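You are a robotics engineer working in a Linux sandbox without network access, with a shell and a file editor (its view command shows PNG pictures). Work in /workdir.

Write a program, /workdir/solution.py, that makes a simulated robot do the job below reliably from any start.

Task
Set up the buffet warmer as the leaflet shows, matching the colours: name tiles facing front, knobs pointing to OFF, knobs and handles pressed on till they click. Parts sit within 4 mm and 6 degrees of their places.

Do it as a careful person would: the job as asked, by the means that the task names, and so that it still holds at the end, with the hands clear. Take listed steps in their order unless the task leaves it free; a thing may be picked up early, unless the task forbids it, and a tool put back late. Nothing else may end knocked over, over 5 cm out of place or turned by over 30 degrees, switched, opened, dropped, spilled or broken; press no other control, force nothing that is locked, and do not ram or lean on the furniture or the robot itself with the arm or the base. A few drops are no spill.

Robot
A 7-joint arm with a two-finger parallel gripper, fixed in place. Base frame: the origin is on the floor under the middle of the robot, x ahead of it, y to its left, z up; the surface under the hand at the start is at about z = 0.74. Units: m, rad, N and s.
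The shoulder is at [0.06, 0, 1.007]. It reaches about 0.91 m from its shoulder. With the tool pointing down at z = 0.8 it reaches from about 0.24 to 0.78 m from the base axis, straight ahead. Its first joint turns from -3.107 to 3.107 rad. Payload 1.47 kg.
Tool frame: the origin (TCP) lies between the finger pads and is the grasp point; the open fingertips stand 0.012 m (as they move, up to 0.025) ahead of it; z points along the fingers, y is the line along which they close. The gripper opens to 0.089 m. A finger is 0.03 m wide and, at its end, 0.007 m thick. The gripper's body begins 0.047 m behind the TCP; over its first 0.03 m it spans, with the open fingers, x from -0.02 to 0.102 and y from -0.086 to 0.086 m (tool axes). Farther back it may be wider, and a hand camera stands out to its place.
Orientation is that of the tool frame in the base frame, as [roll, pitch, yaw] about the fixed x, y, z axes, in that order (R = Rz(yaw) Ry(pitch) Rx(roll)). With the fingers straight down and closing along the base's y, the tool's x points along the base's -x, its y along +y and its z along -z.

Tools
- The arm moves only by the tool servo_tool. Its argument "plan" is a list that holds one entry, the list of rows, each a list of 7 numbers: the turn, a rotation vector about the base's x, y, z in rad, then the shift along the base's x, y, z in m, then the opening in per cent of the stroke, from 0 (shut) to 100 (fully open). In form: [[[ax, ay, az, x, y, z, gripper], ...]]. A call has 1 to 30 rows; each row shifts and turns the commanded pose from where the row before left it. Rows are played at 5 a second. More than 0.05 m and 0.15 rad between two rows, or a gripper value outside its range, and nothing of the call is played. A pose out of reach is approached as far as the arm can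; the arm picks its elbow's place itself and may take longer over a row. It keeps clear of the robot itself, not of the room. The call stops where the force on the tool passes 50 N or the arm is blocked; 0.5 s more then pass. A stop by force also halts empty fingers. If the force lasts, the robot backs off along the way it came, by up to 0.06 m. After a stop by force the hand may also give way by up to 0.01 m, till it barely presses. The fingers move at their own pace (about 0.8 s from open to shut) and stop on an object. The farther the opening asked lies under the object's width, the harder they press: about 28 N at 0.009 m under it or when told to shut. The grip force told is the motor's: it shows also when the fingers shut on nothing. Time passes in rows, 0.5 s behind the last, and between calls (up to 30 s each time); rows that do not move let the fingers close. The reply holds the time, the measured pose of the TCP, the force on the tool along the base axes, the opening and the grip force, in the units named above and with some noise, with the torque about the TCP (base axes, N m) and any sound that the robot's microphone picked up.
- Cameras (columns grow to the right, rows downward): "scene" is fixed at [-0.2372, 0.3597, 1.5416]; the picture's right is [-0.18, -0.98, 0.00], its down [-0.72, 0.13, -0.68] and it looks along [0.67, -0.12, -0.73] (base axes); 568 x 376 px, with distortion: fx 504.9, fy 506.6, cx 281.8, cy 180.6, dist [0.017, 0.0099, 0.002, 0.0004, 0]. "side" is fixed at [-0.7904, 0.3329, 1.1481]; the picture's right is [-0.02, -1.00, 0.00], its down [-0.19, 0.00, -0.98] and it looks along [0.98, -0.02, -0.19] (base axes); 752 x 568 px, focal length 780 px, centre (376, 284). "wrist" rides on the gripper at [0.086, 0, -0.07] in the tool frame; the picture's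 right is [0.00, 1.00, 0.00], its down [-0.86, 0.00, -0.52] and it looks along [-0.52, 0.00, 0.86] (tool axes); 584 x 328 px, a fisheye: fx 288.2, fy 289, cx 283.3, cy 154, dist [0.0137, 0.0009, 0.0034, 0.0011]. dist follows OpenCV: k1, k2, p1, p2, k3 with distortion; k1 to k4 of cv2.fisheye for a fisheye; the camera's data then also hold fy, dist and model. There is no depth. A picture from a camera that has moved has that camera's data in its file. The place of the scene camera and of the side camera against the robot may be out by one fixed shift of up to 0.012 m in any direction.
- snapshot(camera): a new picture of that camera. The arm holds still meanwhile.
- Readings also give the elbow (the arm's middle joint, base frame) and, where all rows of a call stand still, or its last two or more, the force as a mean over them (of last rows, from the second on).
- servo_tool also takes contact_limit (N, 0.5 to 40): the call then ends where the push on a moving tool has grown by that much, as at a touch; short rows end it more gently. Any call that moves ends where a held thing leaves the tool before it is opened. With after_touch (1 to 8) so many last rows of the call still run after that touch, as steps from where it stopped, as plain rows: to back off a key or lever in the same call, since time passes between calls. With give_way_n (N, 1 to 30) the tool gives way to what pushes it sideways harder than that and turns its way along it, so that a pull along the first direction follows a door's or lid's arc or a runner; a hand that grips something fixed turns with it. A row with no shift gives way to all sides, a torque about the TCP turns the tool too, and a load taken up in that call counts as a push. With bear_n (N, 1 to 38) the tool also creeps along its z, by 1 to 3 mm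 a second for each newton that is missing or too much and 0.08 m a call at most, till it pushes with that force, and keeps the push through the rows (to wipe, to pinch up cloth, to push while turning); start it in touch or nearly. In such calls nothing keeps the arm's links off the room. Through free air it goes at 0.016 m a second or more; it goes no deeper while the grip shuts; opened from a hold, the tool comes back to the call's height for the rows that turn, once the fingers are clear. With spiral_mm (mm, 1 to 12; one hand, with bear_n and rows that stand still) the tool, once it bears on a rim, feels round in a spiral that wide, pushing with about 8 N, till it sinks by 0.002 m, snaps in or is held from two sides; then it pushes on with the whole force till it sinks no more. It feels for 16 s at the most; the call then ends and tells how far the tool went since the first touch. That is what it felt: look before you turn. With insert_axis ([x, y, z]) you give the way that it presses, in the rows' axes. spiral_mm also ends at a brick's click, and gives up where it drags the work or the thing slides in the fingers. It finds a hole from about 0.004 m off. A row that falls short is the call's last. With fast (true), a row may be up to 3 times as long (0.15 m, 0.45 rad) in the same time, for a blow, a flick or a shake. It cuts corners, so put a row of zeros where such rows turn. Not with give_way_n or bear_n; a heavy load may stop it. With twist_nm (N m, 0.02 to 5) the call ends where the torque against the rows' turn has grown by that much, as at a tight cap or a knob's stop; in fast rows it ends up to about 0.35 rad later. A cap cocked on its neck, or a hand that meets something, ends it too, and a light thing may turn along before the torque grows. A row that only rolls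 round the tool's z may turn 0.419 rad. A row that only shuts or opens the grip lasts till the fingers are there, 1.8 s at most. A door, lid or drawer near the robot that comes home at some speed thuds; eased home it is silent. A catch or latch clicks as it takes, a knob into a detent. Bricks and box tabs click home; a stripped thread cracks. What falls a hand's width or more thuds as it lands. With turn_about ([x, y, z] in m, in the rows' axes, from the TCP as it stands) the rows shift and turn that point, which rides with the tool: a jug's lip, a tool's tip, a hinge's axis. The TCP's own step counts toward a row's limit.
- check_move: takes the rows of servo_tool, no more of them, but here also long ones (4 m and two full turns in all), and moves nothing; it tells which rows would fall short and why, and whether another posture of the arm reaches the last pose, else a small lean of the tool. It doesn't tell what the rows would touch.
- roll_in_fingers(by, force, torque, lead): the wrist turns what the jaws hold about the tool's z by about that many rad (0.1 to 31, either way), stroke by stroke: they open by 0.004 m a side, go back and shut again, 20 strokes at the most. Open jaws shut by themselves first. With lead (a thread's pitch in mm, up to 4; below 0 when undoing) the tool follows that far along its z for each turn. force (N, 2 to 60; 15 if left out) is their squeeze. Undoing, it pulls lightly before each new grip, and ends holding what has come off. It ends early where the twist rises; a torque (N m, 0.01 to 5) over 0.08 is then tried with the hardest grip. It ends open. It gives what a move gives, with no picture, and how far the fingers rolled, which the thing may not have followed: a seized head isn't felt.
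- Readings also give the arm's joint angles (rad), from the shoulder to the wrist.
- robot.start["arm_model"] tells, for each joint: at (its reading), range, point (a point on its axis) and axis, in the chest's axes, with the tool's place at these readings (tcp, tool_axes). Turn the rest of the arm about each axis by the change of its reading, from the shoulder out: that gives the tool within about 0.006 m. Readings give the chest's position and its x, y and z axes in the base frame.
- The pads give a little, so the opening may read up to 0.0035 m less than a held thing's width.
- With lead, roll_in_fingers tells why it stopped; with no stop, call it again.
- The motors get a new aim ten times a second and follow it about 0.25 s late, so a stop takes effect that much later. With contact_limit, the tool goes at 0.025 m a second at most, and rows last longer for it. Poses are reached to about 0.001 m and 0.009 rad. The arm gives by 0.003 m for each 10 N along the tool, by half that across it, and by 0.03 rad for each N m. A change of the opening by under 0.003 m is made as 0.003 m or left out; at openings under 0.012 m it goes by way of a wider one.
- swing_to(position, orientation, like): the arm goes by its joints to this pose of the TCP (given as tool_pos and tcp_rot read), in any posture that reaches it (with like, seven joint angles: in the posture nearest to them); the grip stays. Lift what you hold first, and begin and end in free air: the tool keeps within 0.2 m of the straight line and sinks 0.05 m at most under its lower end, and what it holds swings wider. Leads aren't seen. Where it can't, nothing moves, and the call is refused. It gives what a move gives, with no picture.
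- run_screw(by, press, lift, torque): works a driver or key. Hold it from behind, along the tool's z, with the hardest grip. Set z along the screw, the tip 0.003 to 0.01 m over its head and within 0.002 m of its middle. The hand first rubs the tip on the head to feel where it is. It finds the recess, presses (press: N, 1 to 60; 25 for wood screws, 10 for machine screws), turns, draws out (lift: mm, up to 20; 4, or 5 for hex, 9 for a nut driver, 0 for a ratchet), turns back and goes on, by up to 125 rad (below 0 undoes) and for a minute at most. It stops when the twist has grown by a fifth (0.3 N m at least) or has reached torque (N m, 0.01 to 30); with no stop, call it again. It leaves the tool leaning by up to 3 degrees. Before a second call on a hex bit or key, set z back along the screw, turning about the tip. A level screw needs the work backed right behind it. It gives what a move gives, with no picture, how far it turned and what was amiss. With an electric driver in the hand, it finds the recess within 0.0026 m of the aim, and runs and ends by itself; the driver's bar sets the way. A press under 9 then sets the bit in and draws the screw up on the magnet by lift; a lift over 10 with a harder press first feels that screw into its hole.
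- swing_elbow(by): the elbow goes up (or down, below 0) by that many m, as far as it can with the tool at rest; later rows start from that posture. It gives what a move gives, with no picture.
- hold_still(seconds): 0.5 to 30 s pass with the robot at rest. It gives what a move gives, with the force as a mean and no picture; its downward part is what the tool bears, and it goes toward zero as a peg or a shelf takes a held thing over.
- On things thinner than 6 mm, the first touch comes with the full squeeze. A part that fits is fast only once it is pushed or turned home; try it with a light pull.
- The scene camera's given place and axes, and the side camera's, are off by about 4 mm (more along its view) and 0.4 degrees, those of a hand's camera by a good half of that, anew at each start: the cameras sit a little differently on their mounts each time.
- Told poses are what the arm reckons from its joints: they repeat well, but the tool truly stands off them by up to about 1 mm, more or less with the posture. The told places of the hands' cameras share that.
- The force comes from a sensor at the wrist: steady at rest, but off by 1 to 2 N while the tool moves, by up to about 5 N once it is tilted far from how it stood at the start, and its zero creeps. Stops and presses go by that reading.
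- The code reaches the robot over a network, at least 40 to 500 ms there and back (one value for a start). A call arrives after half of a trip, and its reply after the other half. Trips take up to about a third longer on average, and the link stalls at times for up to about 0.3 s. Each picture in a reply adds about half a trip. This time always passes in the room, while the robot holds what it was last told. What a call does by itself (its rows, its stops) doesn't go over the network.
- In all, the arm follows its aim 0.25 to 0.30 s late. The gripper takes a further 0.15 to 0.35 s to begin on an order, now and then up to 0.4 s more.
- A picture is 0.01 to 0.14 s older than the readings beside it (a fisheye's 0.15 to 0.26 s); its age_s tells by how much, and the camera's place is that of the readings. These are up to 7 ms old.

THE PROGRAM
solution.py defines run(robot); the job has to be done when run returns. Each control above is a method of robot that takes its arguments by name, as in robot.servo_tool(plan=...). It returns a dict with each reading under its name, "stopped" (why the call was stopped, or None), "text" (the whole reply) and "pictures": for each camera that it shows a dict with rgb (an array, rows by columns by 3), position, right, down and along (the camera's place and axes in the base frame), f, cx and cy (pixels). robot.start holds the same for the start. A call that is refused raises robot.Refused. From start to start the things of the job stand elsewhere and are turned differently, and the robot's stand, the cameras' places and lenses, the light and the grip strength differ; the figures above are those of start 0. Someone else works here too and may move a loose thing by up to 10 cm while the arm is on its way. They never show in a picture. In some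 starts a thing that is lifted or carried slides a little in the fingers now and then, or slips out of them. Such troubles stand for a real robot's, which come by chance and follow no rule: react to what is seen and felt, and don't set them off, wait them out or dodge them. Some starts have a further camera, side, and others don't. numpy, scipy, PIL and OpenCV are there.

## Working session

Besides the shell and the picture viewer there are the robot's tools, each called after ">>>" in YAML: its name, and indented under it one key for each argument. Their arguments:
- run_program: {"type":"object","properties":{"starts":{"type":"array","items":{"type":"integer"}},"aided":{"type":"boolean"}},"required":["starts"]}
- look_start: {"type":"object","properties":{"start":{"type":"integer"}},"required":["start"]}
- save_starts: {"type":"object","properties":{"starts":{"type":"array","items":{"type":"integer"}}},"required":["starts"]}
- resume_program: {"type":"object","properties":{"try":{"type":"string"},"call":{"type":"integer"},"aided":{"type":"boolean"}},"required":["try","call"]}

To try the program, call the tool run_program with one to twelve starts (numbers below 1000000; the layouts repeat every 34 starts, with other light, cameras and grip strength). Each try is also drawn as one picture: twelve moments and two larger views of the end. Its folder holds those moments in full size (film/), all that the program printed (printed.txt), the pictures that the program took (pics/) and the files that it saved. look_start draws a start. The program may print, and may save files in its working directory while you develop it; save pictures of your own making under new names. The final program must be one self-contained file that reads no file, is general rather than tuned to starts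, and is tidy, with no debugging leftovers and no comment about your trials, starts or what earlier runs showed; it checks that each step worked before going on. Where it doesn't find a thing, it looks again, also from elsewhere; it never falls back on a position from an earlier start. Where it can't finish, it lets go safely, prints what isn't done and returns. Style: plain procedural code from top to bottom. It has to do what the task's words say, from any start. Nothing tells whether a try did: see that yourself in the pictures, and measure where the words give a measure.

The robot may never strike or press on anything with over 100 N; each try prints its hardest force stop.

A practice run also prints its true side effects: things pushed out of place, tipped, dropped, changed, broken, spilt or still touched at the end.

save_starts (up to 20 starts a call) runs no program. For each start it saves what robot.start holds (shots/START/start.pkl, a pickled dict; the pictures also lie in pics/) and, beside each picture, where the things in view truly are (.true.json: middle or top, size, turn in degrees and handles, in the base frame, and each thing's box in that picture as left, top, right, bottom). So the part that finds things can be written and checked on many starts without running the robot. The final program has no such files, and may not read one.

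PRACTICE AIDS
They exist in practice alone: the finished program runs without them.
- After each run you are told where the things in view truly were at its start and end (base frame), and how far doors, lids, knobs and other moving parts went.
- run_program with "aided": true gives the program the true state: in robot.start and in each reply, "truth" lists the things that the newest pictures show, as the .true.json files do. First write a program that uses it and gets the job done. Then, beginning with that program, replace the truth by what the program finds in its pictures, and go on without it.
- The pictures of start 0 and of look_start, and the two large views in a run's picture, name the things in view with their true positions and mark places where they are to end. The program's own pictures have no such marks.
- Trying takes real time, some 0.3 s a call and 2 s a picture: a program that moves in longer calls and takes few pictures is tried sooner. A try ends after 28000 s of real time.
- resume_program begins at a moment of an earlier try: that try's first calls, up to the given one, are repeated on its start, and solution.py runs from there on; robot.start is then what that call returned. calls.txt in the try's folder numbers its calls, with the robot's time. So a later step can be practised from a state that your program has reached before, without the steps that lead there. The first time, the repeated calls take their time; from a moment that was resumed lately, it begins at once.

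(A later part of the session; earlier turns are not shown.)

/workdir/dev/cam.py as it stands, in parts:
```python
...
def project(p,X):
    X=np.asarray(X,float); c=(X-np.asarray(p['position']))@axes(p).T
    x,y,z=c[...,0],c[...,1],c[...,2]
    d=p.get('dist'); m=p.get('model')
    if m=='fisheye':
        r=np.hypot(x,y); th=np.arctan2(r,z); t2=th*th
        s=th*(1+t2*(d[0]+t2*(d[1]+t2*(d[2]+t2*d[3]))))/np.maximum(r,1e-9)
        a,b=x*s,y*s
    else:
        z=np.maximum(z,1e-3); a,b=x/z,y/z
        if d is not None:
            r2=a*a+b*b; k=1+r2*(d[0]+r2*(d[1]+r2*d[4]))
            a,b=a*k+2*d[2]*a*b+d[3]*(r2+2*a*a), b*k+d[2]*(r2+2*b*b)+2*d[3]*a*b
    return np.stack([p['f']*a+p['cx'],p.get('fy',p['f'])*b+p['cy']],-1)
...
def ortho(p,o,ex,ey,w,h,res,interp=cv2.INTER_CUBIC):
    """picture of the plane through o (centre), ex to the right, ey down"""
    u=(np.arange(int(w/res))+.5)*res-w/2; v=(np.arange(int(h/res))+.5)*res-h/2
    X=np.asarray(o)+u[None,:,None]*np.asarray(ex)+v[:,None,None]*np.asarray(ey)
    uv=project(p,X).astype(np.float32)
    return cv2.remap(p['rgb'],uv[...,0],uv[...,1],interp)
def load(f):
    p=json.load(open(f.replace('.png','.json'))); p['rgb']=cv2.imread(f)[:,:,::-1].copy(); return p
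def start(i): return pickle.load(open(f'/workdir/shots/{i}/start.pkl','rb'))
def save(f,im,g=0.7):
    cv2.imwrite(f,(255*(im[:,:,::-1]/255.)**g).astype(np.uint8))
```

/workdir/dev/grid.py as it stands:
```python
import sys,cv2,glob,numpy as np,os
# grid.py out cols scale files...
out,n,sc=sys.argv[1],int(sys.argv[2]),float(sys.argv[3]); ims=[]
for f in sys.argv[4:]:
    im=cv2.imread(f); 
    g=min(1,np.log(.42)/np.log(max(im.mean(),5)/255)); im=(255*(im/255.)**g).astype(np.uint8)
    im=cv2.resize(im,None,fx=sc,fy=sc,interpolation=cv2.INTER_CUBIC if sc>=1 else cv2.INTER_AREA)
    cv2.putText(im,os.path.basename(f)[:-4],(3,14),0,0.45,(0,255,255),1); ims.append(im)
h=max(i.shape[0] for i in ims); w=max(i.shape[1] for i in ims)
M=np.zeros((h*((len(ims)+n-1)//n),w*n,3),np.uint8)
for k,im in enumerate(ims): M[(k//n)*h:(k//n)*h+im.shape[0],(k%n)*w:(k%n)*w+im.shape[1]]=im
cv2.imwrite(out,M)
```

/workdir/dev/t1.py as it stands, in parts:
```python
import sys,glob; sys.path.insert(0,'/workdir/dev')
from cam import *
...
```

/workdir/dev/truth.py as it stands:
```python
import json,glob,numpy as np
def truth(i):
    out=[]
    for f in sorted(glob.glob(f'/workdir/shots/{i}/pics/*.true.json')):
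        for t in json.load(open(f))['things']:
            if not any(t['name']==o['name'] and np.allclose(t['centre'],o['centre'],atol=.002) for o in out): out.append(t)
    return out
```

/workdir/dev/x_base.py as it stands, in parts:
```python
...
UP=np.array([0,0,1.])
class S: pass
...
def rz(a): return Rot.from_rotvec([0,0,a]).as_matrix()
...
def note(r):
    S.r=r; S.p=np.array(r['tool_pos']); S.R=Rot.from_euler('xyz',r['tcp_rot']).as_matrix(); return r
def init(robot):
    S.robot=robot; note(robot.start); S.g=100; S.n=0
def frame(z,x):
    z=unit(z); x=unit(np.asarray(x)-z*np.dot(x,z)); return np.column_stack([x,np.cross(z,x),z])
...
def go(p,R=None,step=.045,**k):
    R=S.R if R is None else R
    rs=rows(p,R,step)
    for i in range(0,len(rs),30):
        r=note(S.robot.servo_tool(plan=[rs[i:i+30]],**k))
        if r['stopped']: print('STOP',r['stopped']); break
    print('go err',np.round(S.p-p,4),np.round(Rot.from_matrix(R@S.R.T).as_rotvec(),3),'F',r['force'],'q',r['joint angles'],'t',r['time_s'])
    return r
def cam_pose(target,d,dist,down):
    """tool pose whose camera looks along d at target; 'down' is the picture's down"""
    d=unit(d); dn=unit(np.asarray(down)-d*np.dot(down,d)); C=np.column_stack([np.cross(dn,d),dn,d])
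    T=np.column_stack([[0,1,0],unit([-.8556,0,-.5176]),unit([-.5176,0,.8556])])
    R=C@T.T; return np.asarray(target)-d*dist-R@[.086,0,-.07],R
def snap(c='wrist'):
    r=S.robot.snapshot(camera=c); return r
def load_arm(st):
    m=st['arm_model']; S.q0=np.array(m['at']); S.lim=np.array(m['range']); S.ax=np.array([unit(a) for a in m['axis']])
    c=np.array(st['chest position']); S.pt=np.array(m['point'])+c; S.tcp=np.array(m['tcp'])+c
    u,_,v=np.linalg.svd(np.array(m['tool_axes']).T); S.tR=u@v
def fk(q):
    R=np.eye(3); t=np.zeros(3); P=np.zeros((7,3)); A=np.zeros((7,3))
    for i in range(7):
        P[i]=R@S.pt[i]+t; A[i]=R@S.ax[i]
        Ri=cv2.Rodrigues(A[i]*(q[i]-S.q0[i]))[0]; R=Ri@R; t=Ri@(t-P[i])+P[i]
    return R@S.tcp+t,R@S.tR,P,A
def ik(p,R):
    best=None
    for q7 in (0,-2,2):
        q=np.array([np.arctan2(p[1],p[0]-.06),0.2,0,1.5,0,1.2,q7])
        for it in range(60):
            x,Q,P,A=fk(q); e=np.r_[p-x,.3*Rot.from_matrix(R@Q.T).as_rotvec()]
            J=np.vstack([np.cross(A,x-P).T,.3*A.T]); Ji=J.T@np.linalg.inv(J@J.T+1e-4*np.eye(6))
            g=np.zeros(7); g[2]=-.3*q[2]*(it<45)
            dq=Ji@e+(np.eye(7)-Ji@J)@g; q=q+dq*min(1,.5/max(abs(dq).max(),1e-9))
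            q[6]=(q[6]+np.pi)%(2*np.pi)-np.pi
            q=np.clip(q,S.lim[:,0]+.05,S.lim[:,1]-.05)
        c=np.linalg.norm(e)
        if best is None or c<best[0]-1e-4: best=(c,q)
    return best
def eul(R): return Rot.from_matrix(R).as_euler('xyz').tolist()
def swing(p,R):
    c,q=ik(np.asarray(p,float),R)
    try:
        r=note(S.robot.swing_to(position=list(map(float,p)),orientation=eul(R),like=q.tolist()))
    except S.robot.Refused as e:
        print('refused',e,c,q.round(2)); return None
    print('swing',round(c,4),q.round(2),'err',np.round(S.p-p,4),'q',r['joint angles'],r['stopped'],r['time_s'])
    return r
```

View /workdir/view/m0.png

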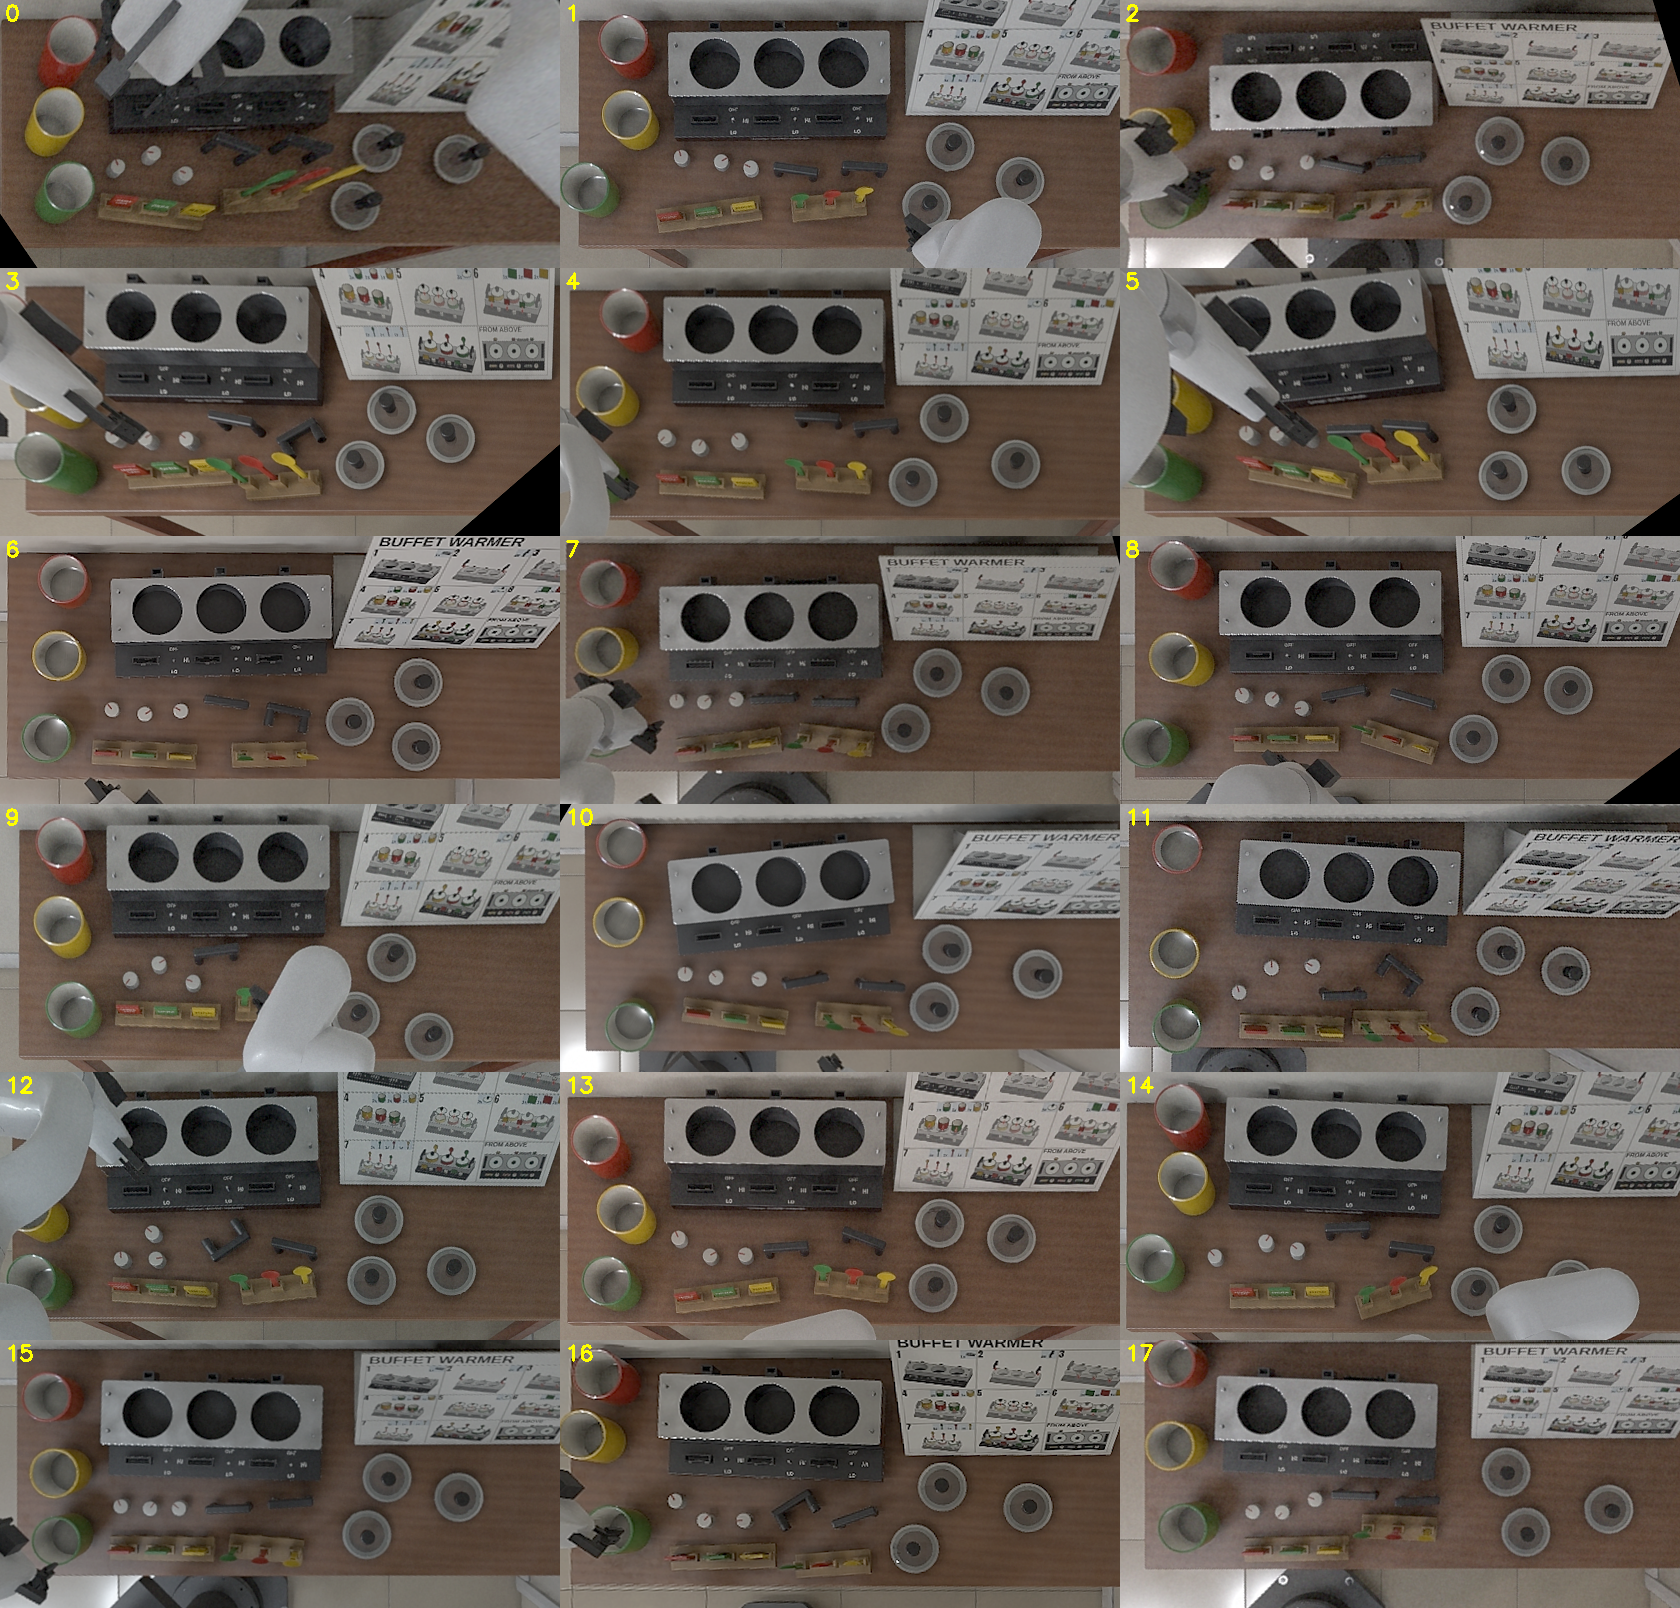

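View /workdir/view/m1.png

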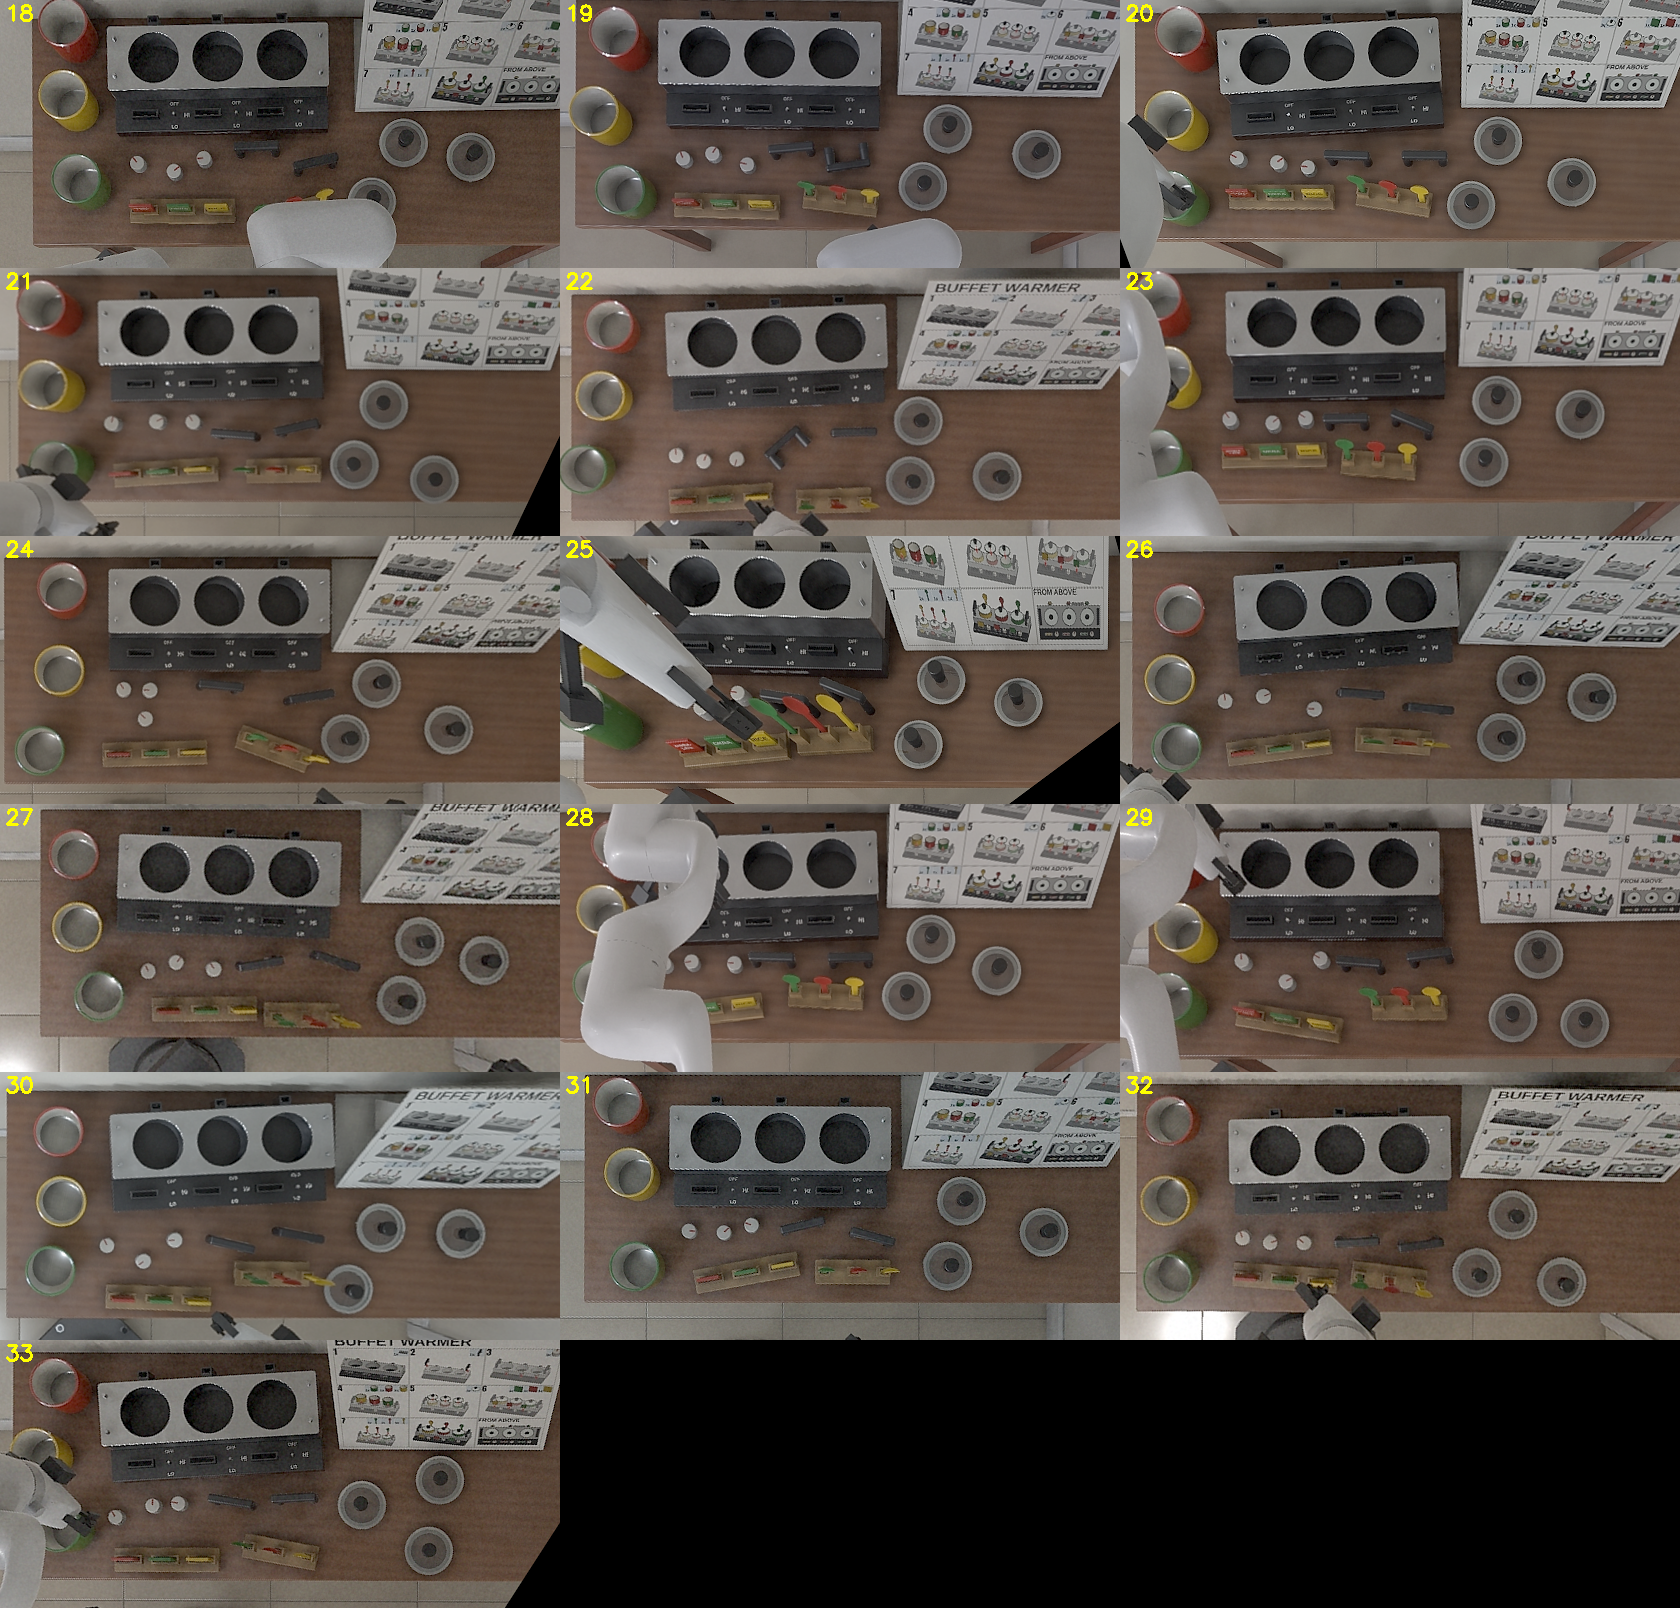

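```bash
cd /workdir; python3 - <<'E'
s=open('dev/x_base.py').read()
a=s.index('def ik(p,R):'); b=s.index('def eul')
s=s[:a]+'''def ik(p,R):
    best=None
    for q7 in (0,-2,2):
        q=np.array([np.arctan2(p[1],p[0]-.06),0.2,0,1.8,0,1.0,q7]); w=np.array([1,1,.6,1,.6,1,1])
        for it in range(80):
            x,Q,P,A=fk(q); e=np.r_[p-x,.3*Rot.from_matrix(R@Q.T).as_rotvec()]
            J=np.vstack([np.cross(A,x-P).T,.3*A.T]); Ji=J.T@np.linalg.inv(J@J.T+(1e-3 if it<40 else 1e-5)*np.eye(6))
            g=np.zeros(7); g[2]=-.2*q[2]; g[4]=-.1*q[4]; g*=(it<60)
            dq=Ji@e+(np.eye(7)-Ji@J)@g; q=q+dq*min(1,.3/max(abs(dq).max(),1e-9))
            q[6]=(q[6]+np.pi)%(2*np.pi)-np.pi
            q=np.clip(q,S.lim[:,0]+.05,S.lim[:,1]-.05)
        c=np.linalg.norm(e); k=1000*c+abs(q[2])+abs(q[4])*.5+max(0,-q[1])
        if best is None or k<best[2]: best=(c,q,k)
    return best[:2]
'''+s[b:]
s=s.replace("print('swing',round(c,4),q.round(2),'err',np.round(S.p-p,4),'q',r['joint angles'],r['stopped'],r['time_s'])","if c>.001 or r['stopped']: print('swing',round(c,4),q.round(2),'err',np.round(S.p-p,4),'q',r['joint angles'],r['stopped'],r['time_s'])")
open('dev/x_base.py','w').write(s)
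E
cat dev/x_base.py > solution.py; cat >> solution.py <<'E'
def run(robot):
    init(robot); load_arm(robot.start)
    T=robot.start['truth']
    w=[t for t in T if 'warmer' in t['name']][0]
    W=np.array(w['centre'][:2]+[.74]); a=np.radians(-45); ex=np.array([np.cos(a),np.sin(a),0]); ey=np.cross(UP,ex)
    def view(c,d,dist,down):
        p,R=cam_pose(c,d,dist,down)
        up=np.array([*S.p[:2],1.0])
        if S.p[2]<.99: go(up)
        swing(np.array([p[0],p[1],max(p[2],1.0)]),R)
        if p[2]<1.0: go(p,R)
        snap()
    def at(n): return np.array([t for t in T if n in t['name']][0]['centre'])
    # calibration views of the warmer
    for yaw in (0,1.3,-1.3,.6,-.6):
        e=rz(yaw)@ey
        view(W+UP*.07-ey*.02,-UP+ey*.25,.27,-e)
    H=W+ex*.075-ey*.17+UP*.02
    for c,d,dist,dn in [(H,-UP,.22,-ey),(H,-UP+ex*.5,.22,-ex),(H,-UP-ex*.5,.22,ex),(H,-UP-ey*.5,.2,-ey),
                        (at('green name'),-UP,.17,-ey),(at('green name'),-UP-ey*.6,.17,-ey),(at('green name'),-UP*.8+ex*.3,.17,-ex),(at('green name'),-UP+ey*.5,.2,-UP),
                        (at('red buffet'),-UP,.22,-ey),(at('red buffet'),-UP-ey*.6,.22,-ey),(at('red buffet'),-UP+ey*.9,.22,-UP),(at('red buffet'),-UP+ex*.6,.22,-UP),
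                        (at('knob'),-UP,.14,-ey),(at('knob'),-UP-ey*.6,.14,-ey),
                        (at('lid'),-UP,.18,-ey),(at('lid'),-UP+ex*.9,.22,-UP),(at('yellow crock'),-UP,.2,-ey),(at('yellow crock'),-UP-ex*.9,.22,-UP)]:
        view(c,d,dist,dn)
E
```

```text
(no output)
```

>>> run_program:
  starts: [19]
  aided: true

```text
start 19: the program ran to its end; ended at 160 s after 91 calls; force stops 2, the hardest at 52 N; side effects: none; picture: runs/006_start19/film.png
truly, at the start (base frame, m): buffet warmer middle [0.569, 0.392, 0.783], turned -45.0 degrees; yellow crock middle [0.264, 0.566, 0.778], turned -76.0 degrees; crock lid middle [0.63, 0.022, 0.763], turned 49.0 degrees; yellow name tile middle [0.368, 0.222, 0.774], turned -46.0 degrees; yellow buffet spoon middle [0.528, 0.074, 0.816], turned -52.0 degrees; red crock middle [0.399, 0.646, 0.778], turned -121.0 degrees; crock lid middle [0.843, -0.095, 0.763], turned -154.0 degrees; red name tile middle [0.264, 0.33, 0.774], turned -46.0 degrees; red buffet spoon middle [0.491, 0.121, 0.816], turned -52.0 degrees; green crock middle [0.194, 0.423, 0.778], turned 32.0 degrees; crock lid middle [0.75, 0.071, 0.763], turned 45.0 degrees; green name tile middle [0.316, 0.276, 0.774], turned -46.0 degrees; green buffet spoon middle [0.454, 0.168, 0.816], turned -52.0 degrees; white heat knob middle [0.321, 0.405, 0.75], turned -24.0 degrees; white heat knob middle [0.37, 0.37, 0.75], turned -78.0 degrees; white heat knob middle [0.405, 0.304, 0.75], turned 32.0 degrees
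truly, at the end (base frame, m): buffet warmer middle [0.569, 0.392, 0.783], turned -45.0 degrees; yellow crock middle [0.264, 0.566, 0.778], turned -76.0 degrees; crock lid middle [0.63, 0.022, 0.763], turned 49.0 degrees; yellow name tile middle [0.368, 0.222, 0.774], turned -46.0 degrees; yellow buffet spoon middle [0.531, 0.076, 0.816], turned -52.0 degrees; red crock middle [0.399, 0.646, 0.778], turned -121.0 degrees; crock lid middle [0.843, -0.095, 0.763], turned -154.0 degrees; red name tile middle [0.264, 0.33, 0.774], turned -46.0 degrees; red buffet spoon middle [0.494, 0.123, 0.816], turned -51.0 degrees; green crock middle [0.193, 0.424, 0.778], turned 33.0 degrees; crock lid middle [0.75, 0.071, 0.763], turned 45.0 degrees; green name tile middle [0.316, 0.276, 0.774], turned -46.0 degrees; green buffet spoon middle [0.454, 0.168, 0.816], turned -52.0 degrees; white heat knob middle [0.321, 0.405, 0.75], turned -24.0 degrees; white heat knob middle [0.37, 0.37, 0.75], turned -78.0 degrees; white heat knob middle [0.405, 0.304, 0.75], turned 32.0 degrees
, 1.009, -0.483] t 100.7
go err [0.0002 0.0003 0.0004] [-0.001  0.001  0.   ] F [-0.2, -0.1, -0.3] q [0.264, -0.016, 0.038, 1.962, 0.002, 1.192, -0.483] t 102.2
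go err [ 0.      0.0005 -0.0003] [-0.002  0.001 -0.003] F [-0.4, -0.1, -0.6] q [-0.635, 0.559, -0.012, 2.789, -1.379, -1.319, -0.209] t 107.4
go err [0.     0.0003 0.0005] [ 0.004 -0.003  0.003] F [-0.4, -0.4, -0.4] q [-0.635, 0.014, -0.035, 2.773, -1.567, -1.253, 0.372] t 109.1
go err [ 0.0001  0.0002 -0.0001] [ 0.001  0.004 -0.005] F [-0.3, -0.2, -0.2] q [0.855, 0.105, 0.112, 2.398, -1.147, 1.295, 2.491] t 115.0
go err [-0.0007 -0.0005  0.    ] [-0.004 -0.005 -0.   ] F [-0.3, -0.3, -0.1] q [0.852, -0.122, 0.133, 2.347, -1.058, 1.408, 2.231] t 116.7
STOP stopped in row 5: the force on the tool passed its limit at 50 N (the readings are from after the stop); the commanded pose is now the measured one
go err [0.0004 0.001  0.0123] [-0.004 -0.006  0.01 ] F [-0.4, -0.2, 0.1] q [0.195, 0.215, 0.698, 2.484, -1.895, 0.176, 1.925] t 122.0
go err [ 0.0004 -0.0004  0.0007] [-0.     0.007 -0.002] F [0.0, 0.3, 0.5] q [0.895, -0.431, 0.15, 2.569, -0.166, 0.475, 0.401] t 124.4
go err [-0.0001 -0.0005 -0.001 ] [ 0.003 -0.002 -0.001] F [-0.1, -0.2, 0.0] q [0.99, 0.264, 0.014, 2.248, -0.007, 0.63, 0.225] t 128.2
go err [-0.0002  0.0001  0.0009] [-0.003  0.004  0.001] F [0.2, 0.2, -0.2] q [0.962, -0.03, 0.044, 1.977, 0.0, 1.189, 0.218] t 130.2
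go err [ 0.0004  0.0008 -0.0005] [ 0.008 -0.002  0.001] F [-0.3, -0.1, -0.2] q [0.269, 0.309, -0.374, 2.166, 1.082, 0.579, -1.758] t 135.7
go err [-0.0007 -0.0005  0.0002] [ 0.001 -0.    -0.001] F [-0.1, 0.2, -0.2] q [0.309, 0.012, -0.449, 2.066, 0.6, 0.812, -1.29] t 137.6
STOP stopped in row 4: the force on the tool passed its limit at 52 N (the readings are from after the stop); the commanded pose is now the measured one
go err [0.0081 0.0045 0.0578] [-0.022  0.002  0.007] F [-0.5, -0.7, 3.9] q [0.6, 0.333, 0.009, 2.253, -1.553, 1.22, 2.573] t 145.3
go err [ 0.0002 -0.0009 -0.0009] [ 0.006  0.014 -0.001] F [-0.3, -0.6, -0.1] q [0.595, 0.066, 0.019, 2.258, -1.466, 1.248, 2.304] t 147.0
go err [ 0.0007  0.0007 -0.0002] [-0.001 -0.001 -0.001] F [-0.1, 0.0, -0.1] q [0.927, 0.257, 0.346, 2.173, -0.979, 0.382, 1.318] t 151.2
go err [ 0.0001 -0.0014  0.0005] [0. 0. 0.] F [-0.2, -0.1, -0.2] q [0.846, 0.023, 0.469, 2.1, -0.496, 0.597, 0.88] t 153.1
go err [-0.      0.0009 -0.0001] [-0.001 -0.002  0.001] F [0.4, 0.3, -0.3] q [0.478, 0.733, 0.215, 1.773, 1.185, 1.318, -2.456] t 159.2
```

```bash
cd /workdir; F=($(ls runs/006_start19/pics/*wrist.png)); python3 dev/grid.py view/a.png 3 1 ${F[@]:6:18}
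```

```text
(no output)
```

View /workdir/view/a.png

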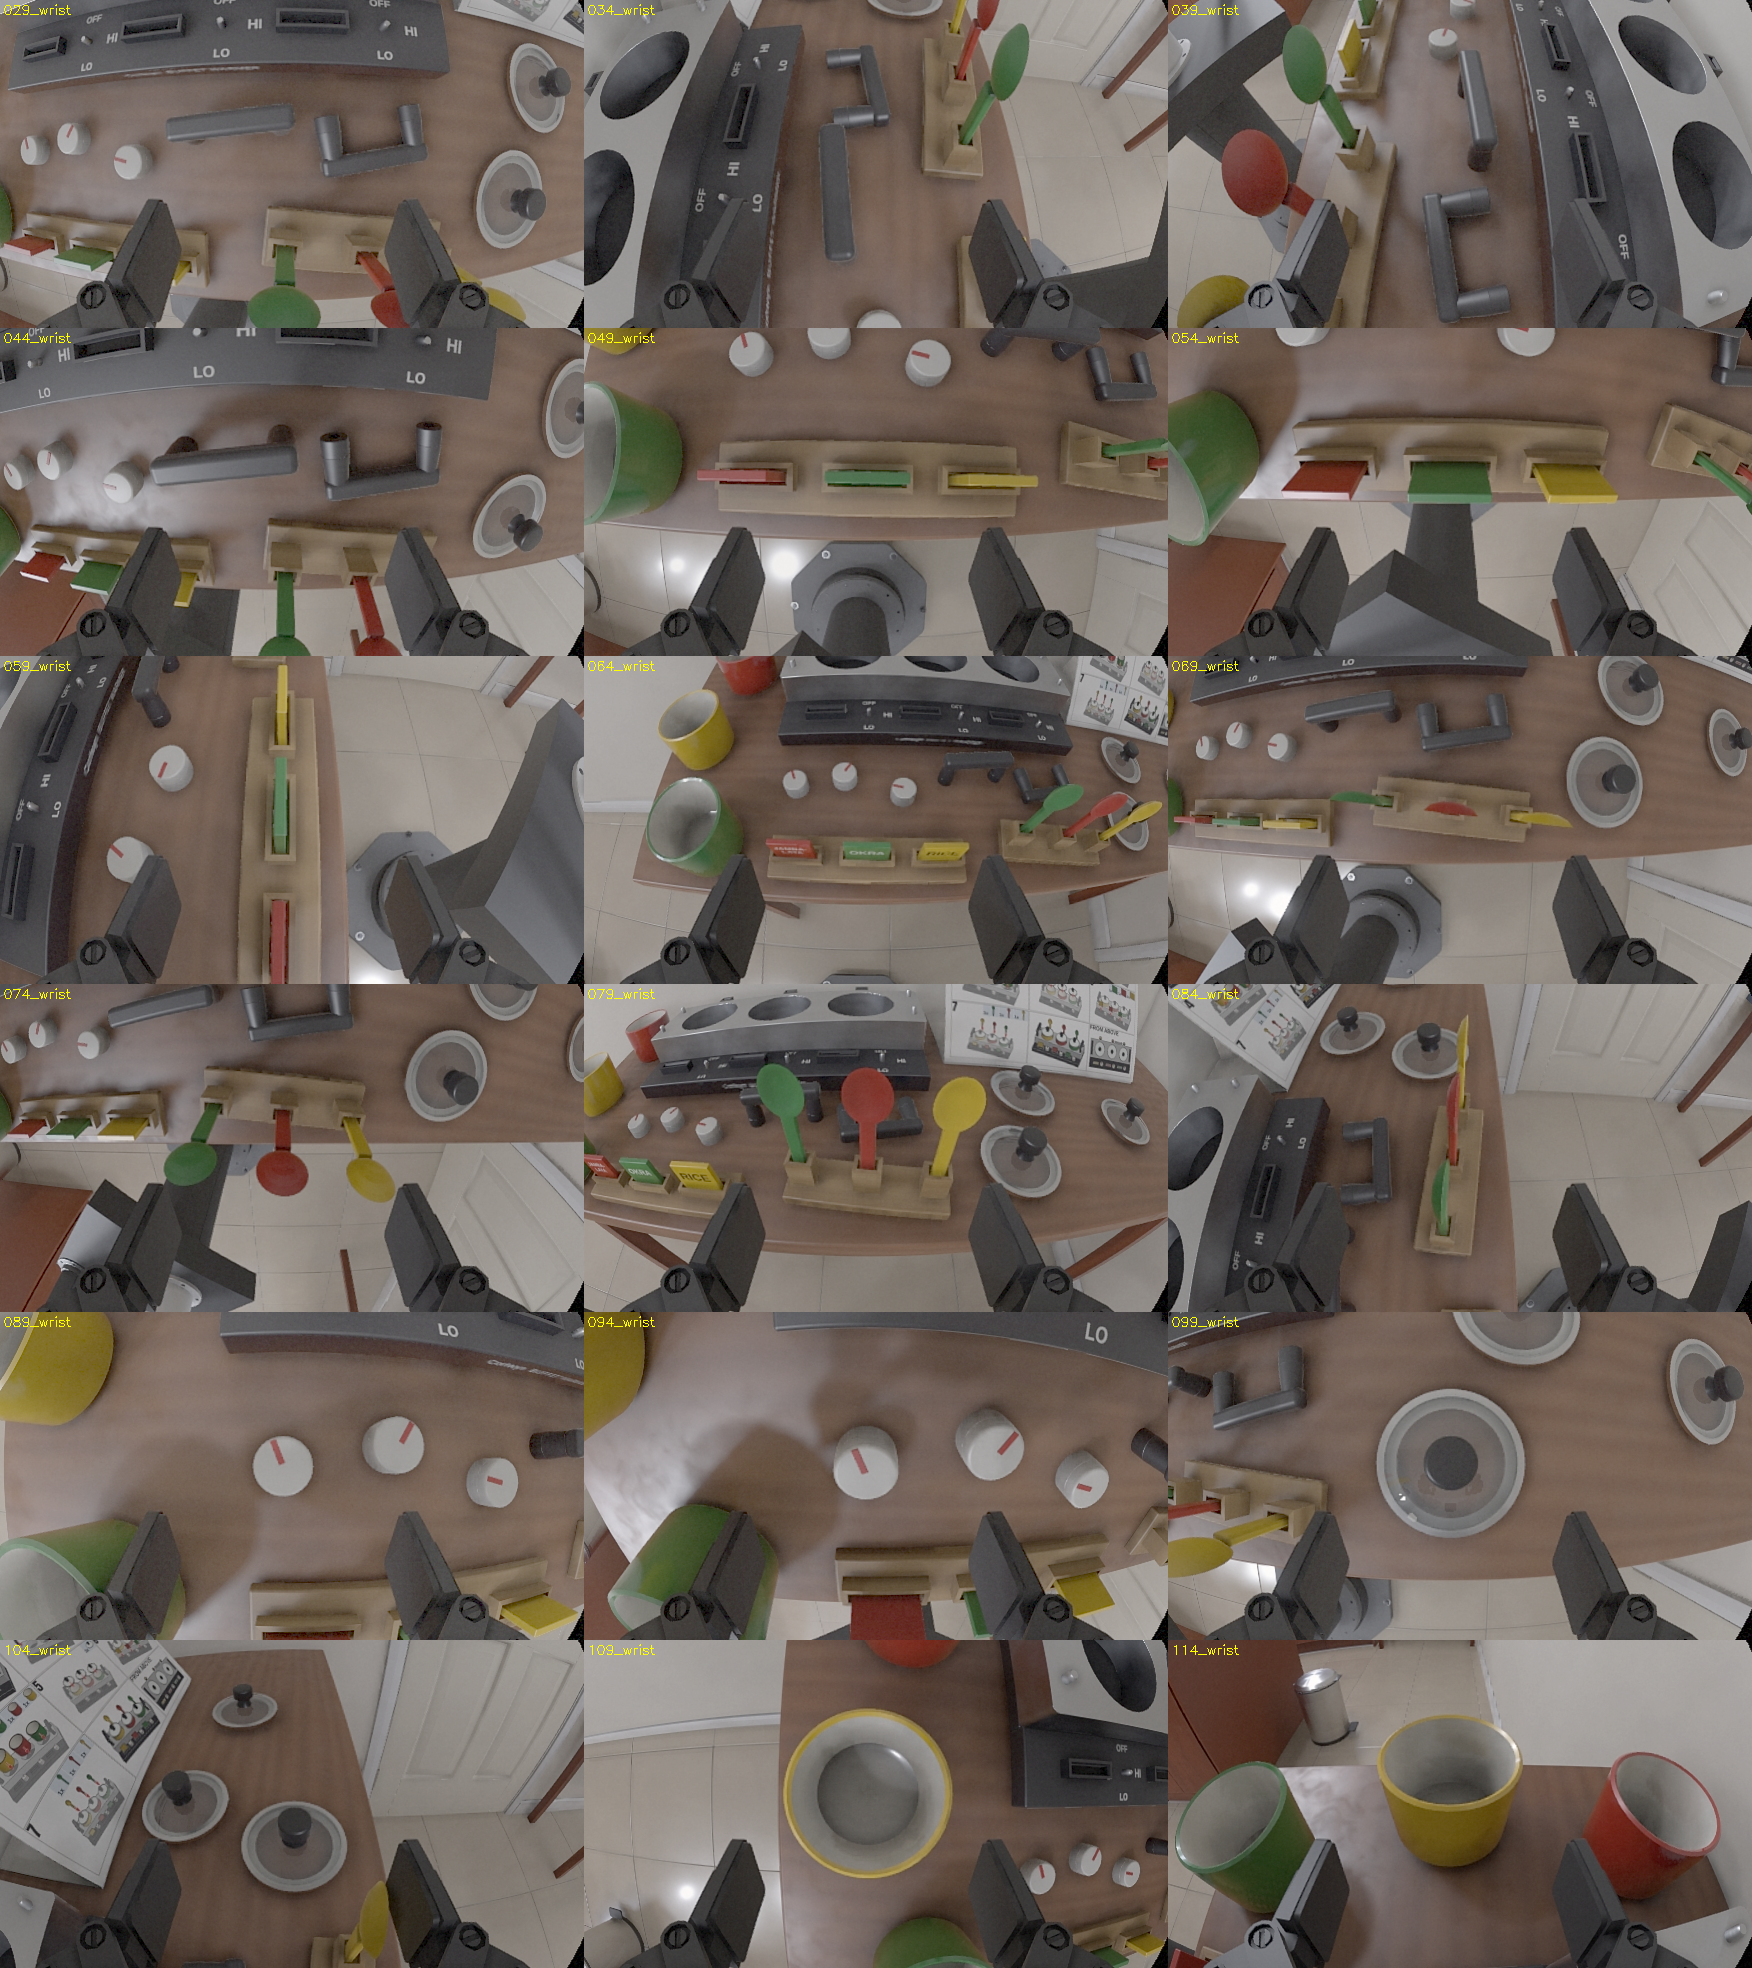

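```bash
cd /workdir
cat dev/x_base.py > solution.py; cat >> solution.py <<'E'
def run(robot):
    init(robot); load_arm(robot.start)
    p=np.array([.12,.52,1.0])
    go([.12,.52,1.05])
    for x in ([-1,0,0],[0,1,0]):
        swing(p,frame(-UP,x))
        for g in ((100,55,30,0) if x[0] else (0,100)):
            S.g=g; r=note(robot.servo_tool(plan=[[[0,0,0,0,0,0,g]]*6])); print(r['finger_gap'],r['grip_force'],r['tool_pos'],r['tcp_rot'])
            snap('side')
            if x[0]: snap()
E
```

```text
(no output)
```

>>> run_program:
  starts: [0]

```text
start 0: the program ran to its end; ended at 22 s after 19 calls; force stops 0; side effects: none; picture: runs/007_start0/film.png
truly, at the start (base frame, m): buffet warmer middle [0.601, 0.329, 0.783], turned -44.0 degrees; yellow crock middle [0.283, 0.495, 0.778], turned 41.0 degrees; crock lid middle [0.623, -0.061, 0.763], turned 41.0 degrees; yellow name tile middle [0.367, 0.171, 0.774], turned -52.0 degrees; yellow buffet spoon middle [0.543, 0.048, 0.816], turned -41.0 degrees; red crock middle [0.398, 0.572, 0.778], turned 158.0 degrees; crock lid middle [0.84, -0.143, 0.763], turned 130.0 degrees; red name tile middle [0.275, 0.289, 0.774], turned -52.0 degrees; red buffet spoon middle [0.498, 0.088, 0.816], turned -41.0 degrees; green crock middle [0.198, 0.382, 0.778], turned 38.0 degrees; crock lid middle [0.738, -0.009, 0.763], turned 46.0 degrees; green name tile middle [0.321, 0.23, 0.774], turned -52.0 degrees; green buffet spoon middle [0.453, 0.128, 0.816], turned -41.0 degrees; white heat knob middle [0.332, 0.344, 0.75], turned -22.0 degrees; white heat knob middle [0.402, 0.311, 0.75], turned 36.0 degrees; white heat knob middle [0.418, 0.235, 0.75], turned 24.0 degrees
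truly, at the end (base frame, m): buffet warmer middle [0.601, 0.329, 0.783], turned -44.0 degrees; yellow crock middle [0.283, 0.495, 0.778], turned 41.0 degrees; crock lid middle [0.623, -0.061, 0.763], turned 41.0 degrees; yellow name tile middle [0.367, 0.171, 0.774], turned -52.0 degrees; yellow buffet spoon middle [0.543, 0.048, 0.816], turned -41.0 degrees; red crock middle [0.398, 0.572, 0.778], turned 158.0 degrees; crock lid middle [0.84, -0.143, 0.763], turned 130.0 degrees; red name tile middle [0.275, 0.289, 0.774], turned -52.0 degrees; red buffet spoon middle [0.498, 0.088, 0.816], turned -41.0 degrees; green crock middle [0.198, 0.382, 0.778], turned 38.0 degrees; crock lid middle [0.738, -0.009, 0.763], turned 46.0 degrees; green name tile middle [0.321, 0.23, 0.774], turned -52.0 degrees; green buffet spoon middle [0.453, 0.128, 0.816], turned -41.0 degrees; white heat knob middle [0.332, 0.344, 0.75], turned -22.0 degrees; white heat knob middle [0.402, 0.311, 0.75], turned 36.0 degrees; white heat knob middle [0.418, 0.235, 0.75], turned 24.0 degrees
go err [ 0.      0.0002 -0.0001] [-0.001 -0.    -0.   ] F [-0.2, 0.0, 0.1] q [1.319, 0.155, 0.15, 1.616, -0.023, 1.374, -1.669] t 2.2
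0.0889 0.1 [0.1208, 0.5198, 1.0004] [-3.14, 0.0, -3.141]
0.049 0.1 [0.1197, 0.5199, 1.0007] [-3.14, 0.0, -3.141]
0.0266 0.1 [0.1198, 0.5199, 1.0006] [-3.14, 0.0, -3.141]
0.0 22.3 [0.1198, 0.5199, 1.0006] [-3.14, 0.0, -3.141]
0.0 22.5 [0.1201, 0.5198, 1.0005] [-3.14, 0.002, 1.573]
0.0889 0.2 [0.1201, 0.5198, 1.0005] [-3.14, 0.002, 1.573]
```

```bash
cd /workdir; cat > dev/t2.py <<'E'
import sys,glob; sys.path.insert(0,'/workdir/dev')
from cam import *
F=sorted(glob.glob('runs/007_start0/pics/*side.png'))[1:]
ims=[]
for k,f in enumerate(F):
    if k==5: continue
    p=load(f); o=np.array([.12,.52,1.0+.13]); res=.0007
    d=o-np.array(p['position']); d[2]=0; d/=np.linalg.norm(d); e=np.array([d[1],-d[0],0])
    im=ortho(p,o,e,[0,0,-1],.22 if k<4 else .3,.36,res); im=(255*(im/255.)**.7).astype(np.uint8)
    h,w=im.shape[:2]
    for z in range(-40,320,20):
        v=int(h/2-(z/1000-.13)/res); cv2.line(im,(0,v),(w,v),(255,255,0) if z%100 else (255,0,0),1) if z%40==0 else None; cv2.putText(im,str(z),(0,v),0,.35,(0,255,255))
    for y in range(-120,121,20):
        u=int(w/2+y/1000/res); cv2.line(im,(u,h-12),(u,h),(255,255,0),1); im[::6,u%w]=(0,255,255); cv2.putText(im,str(y),(u-8,h-14),0,.3,(0,255,255))
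    ims.append(im)
save('view/a.png',np.hstack(ims),1)
E
python3 dev/t2.py; python3 dev/grid.py view/b.png 3 1 $(ls runs/007_start0/pics/*wrist.png | tail -3)
```

```text
(no output)
```

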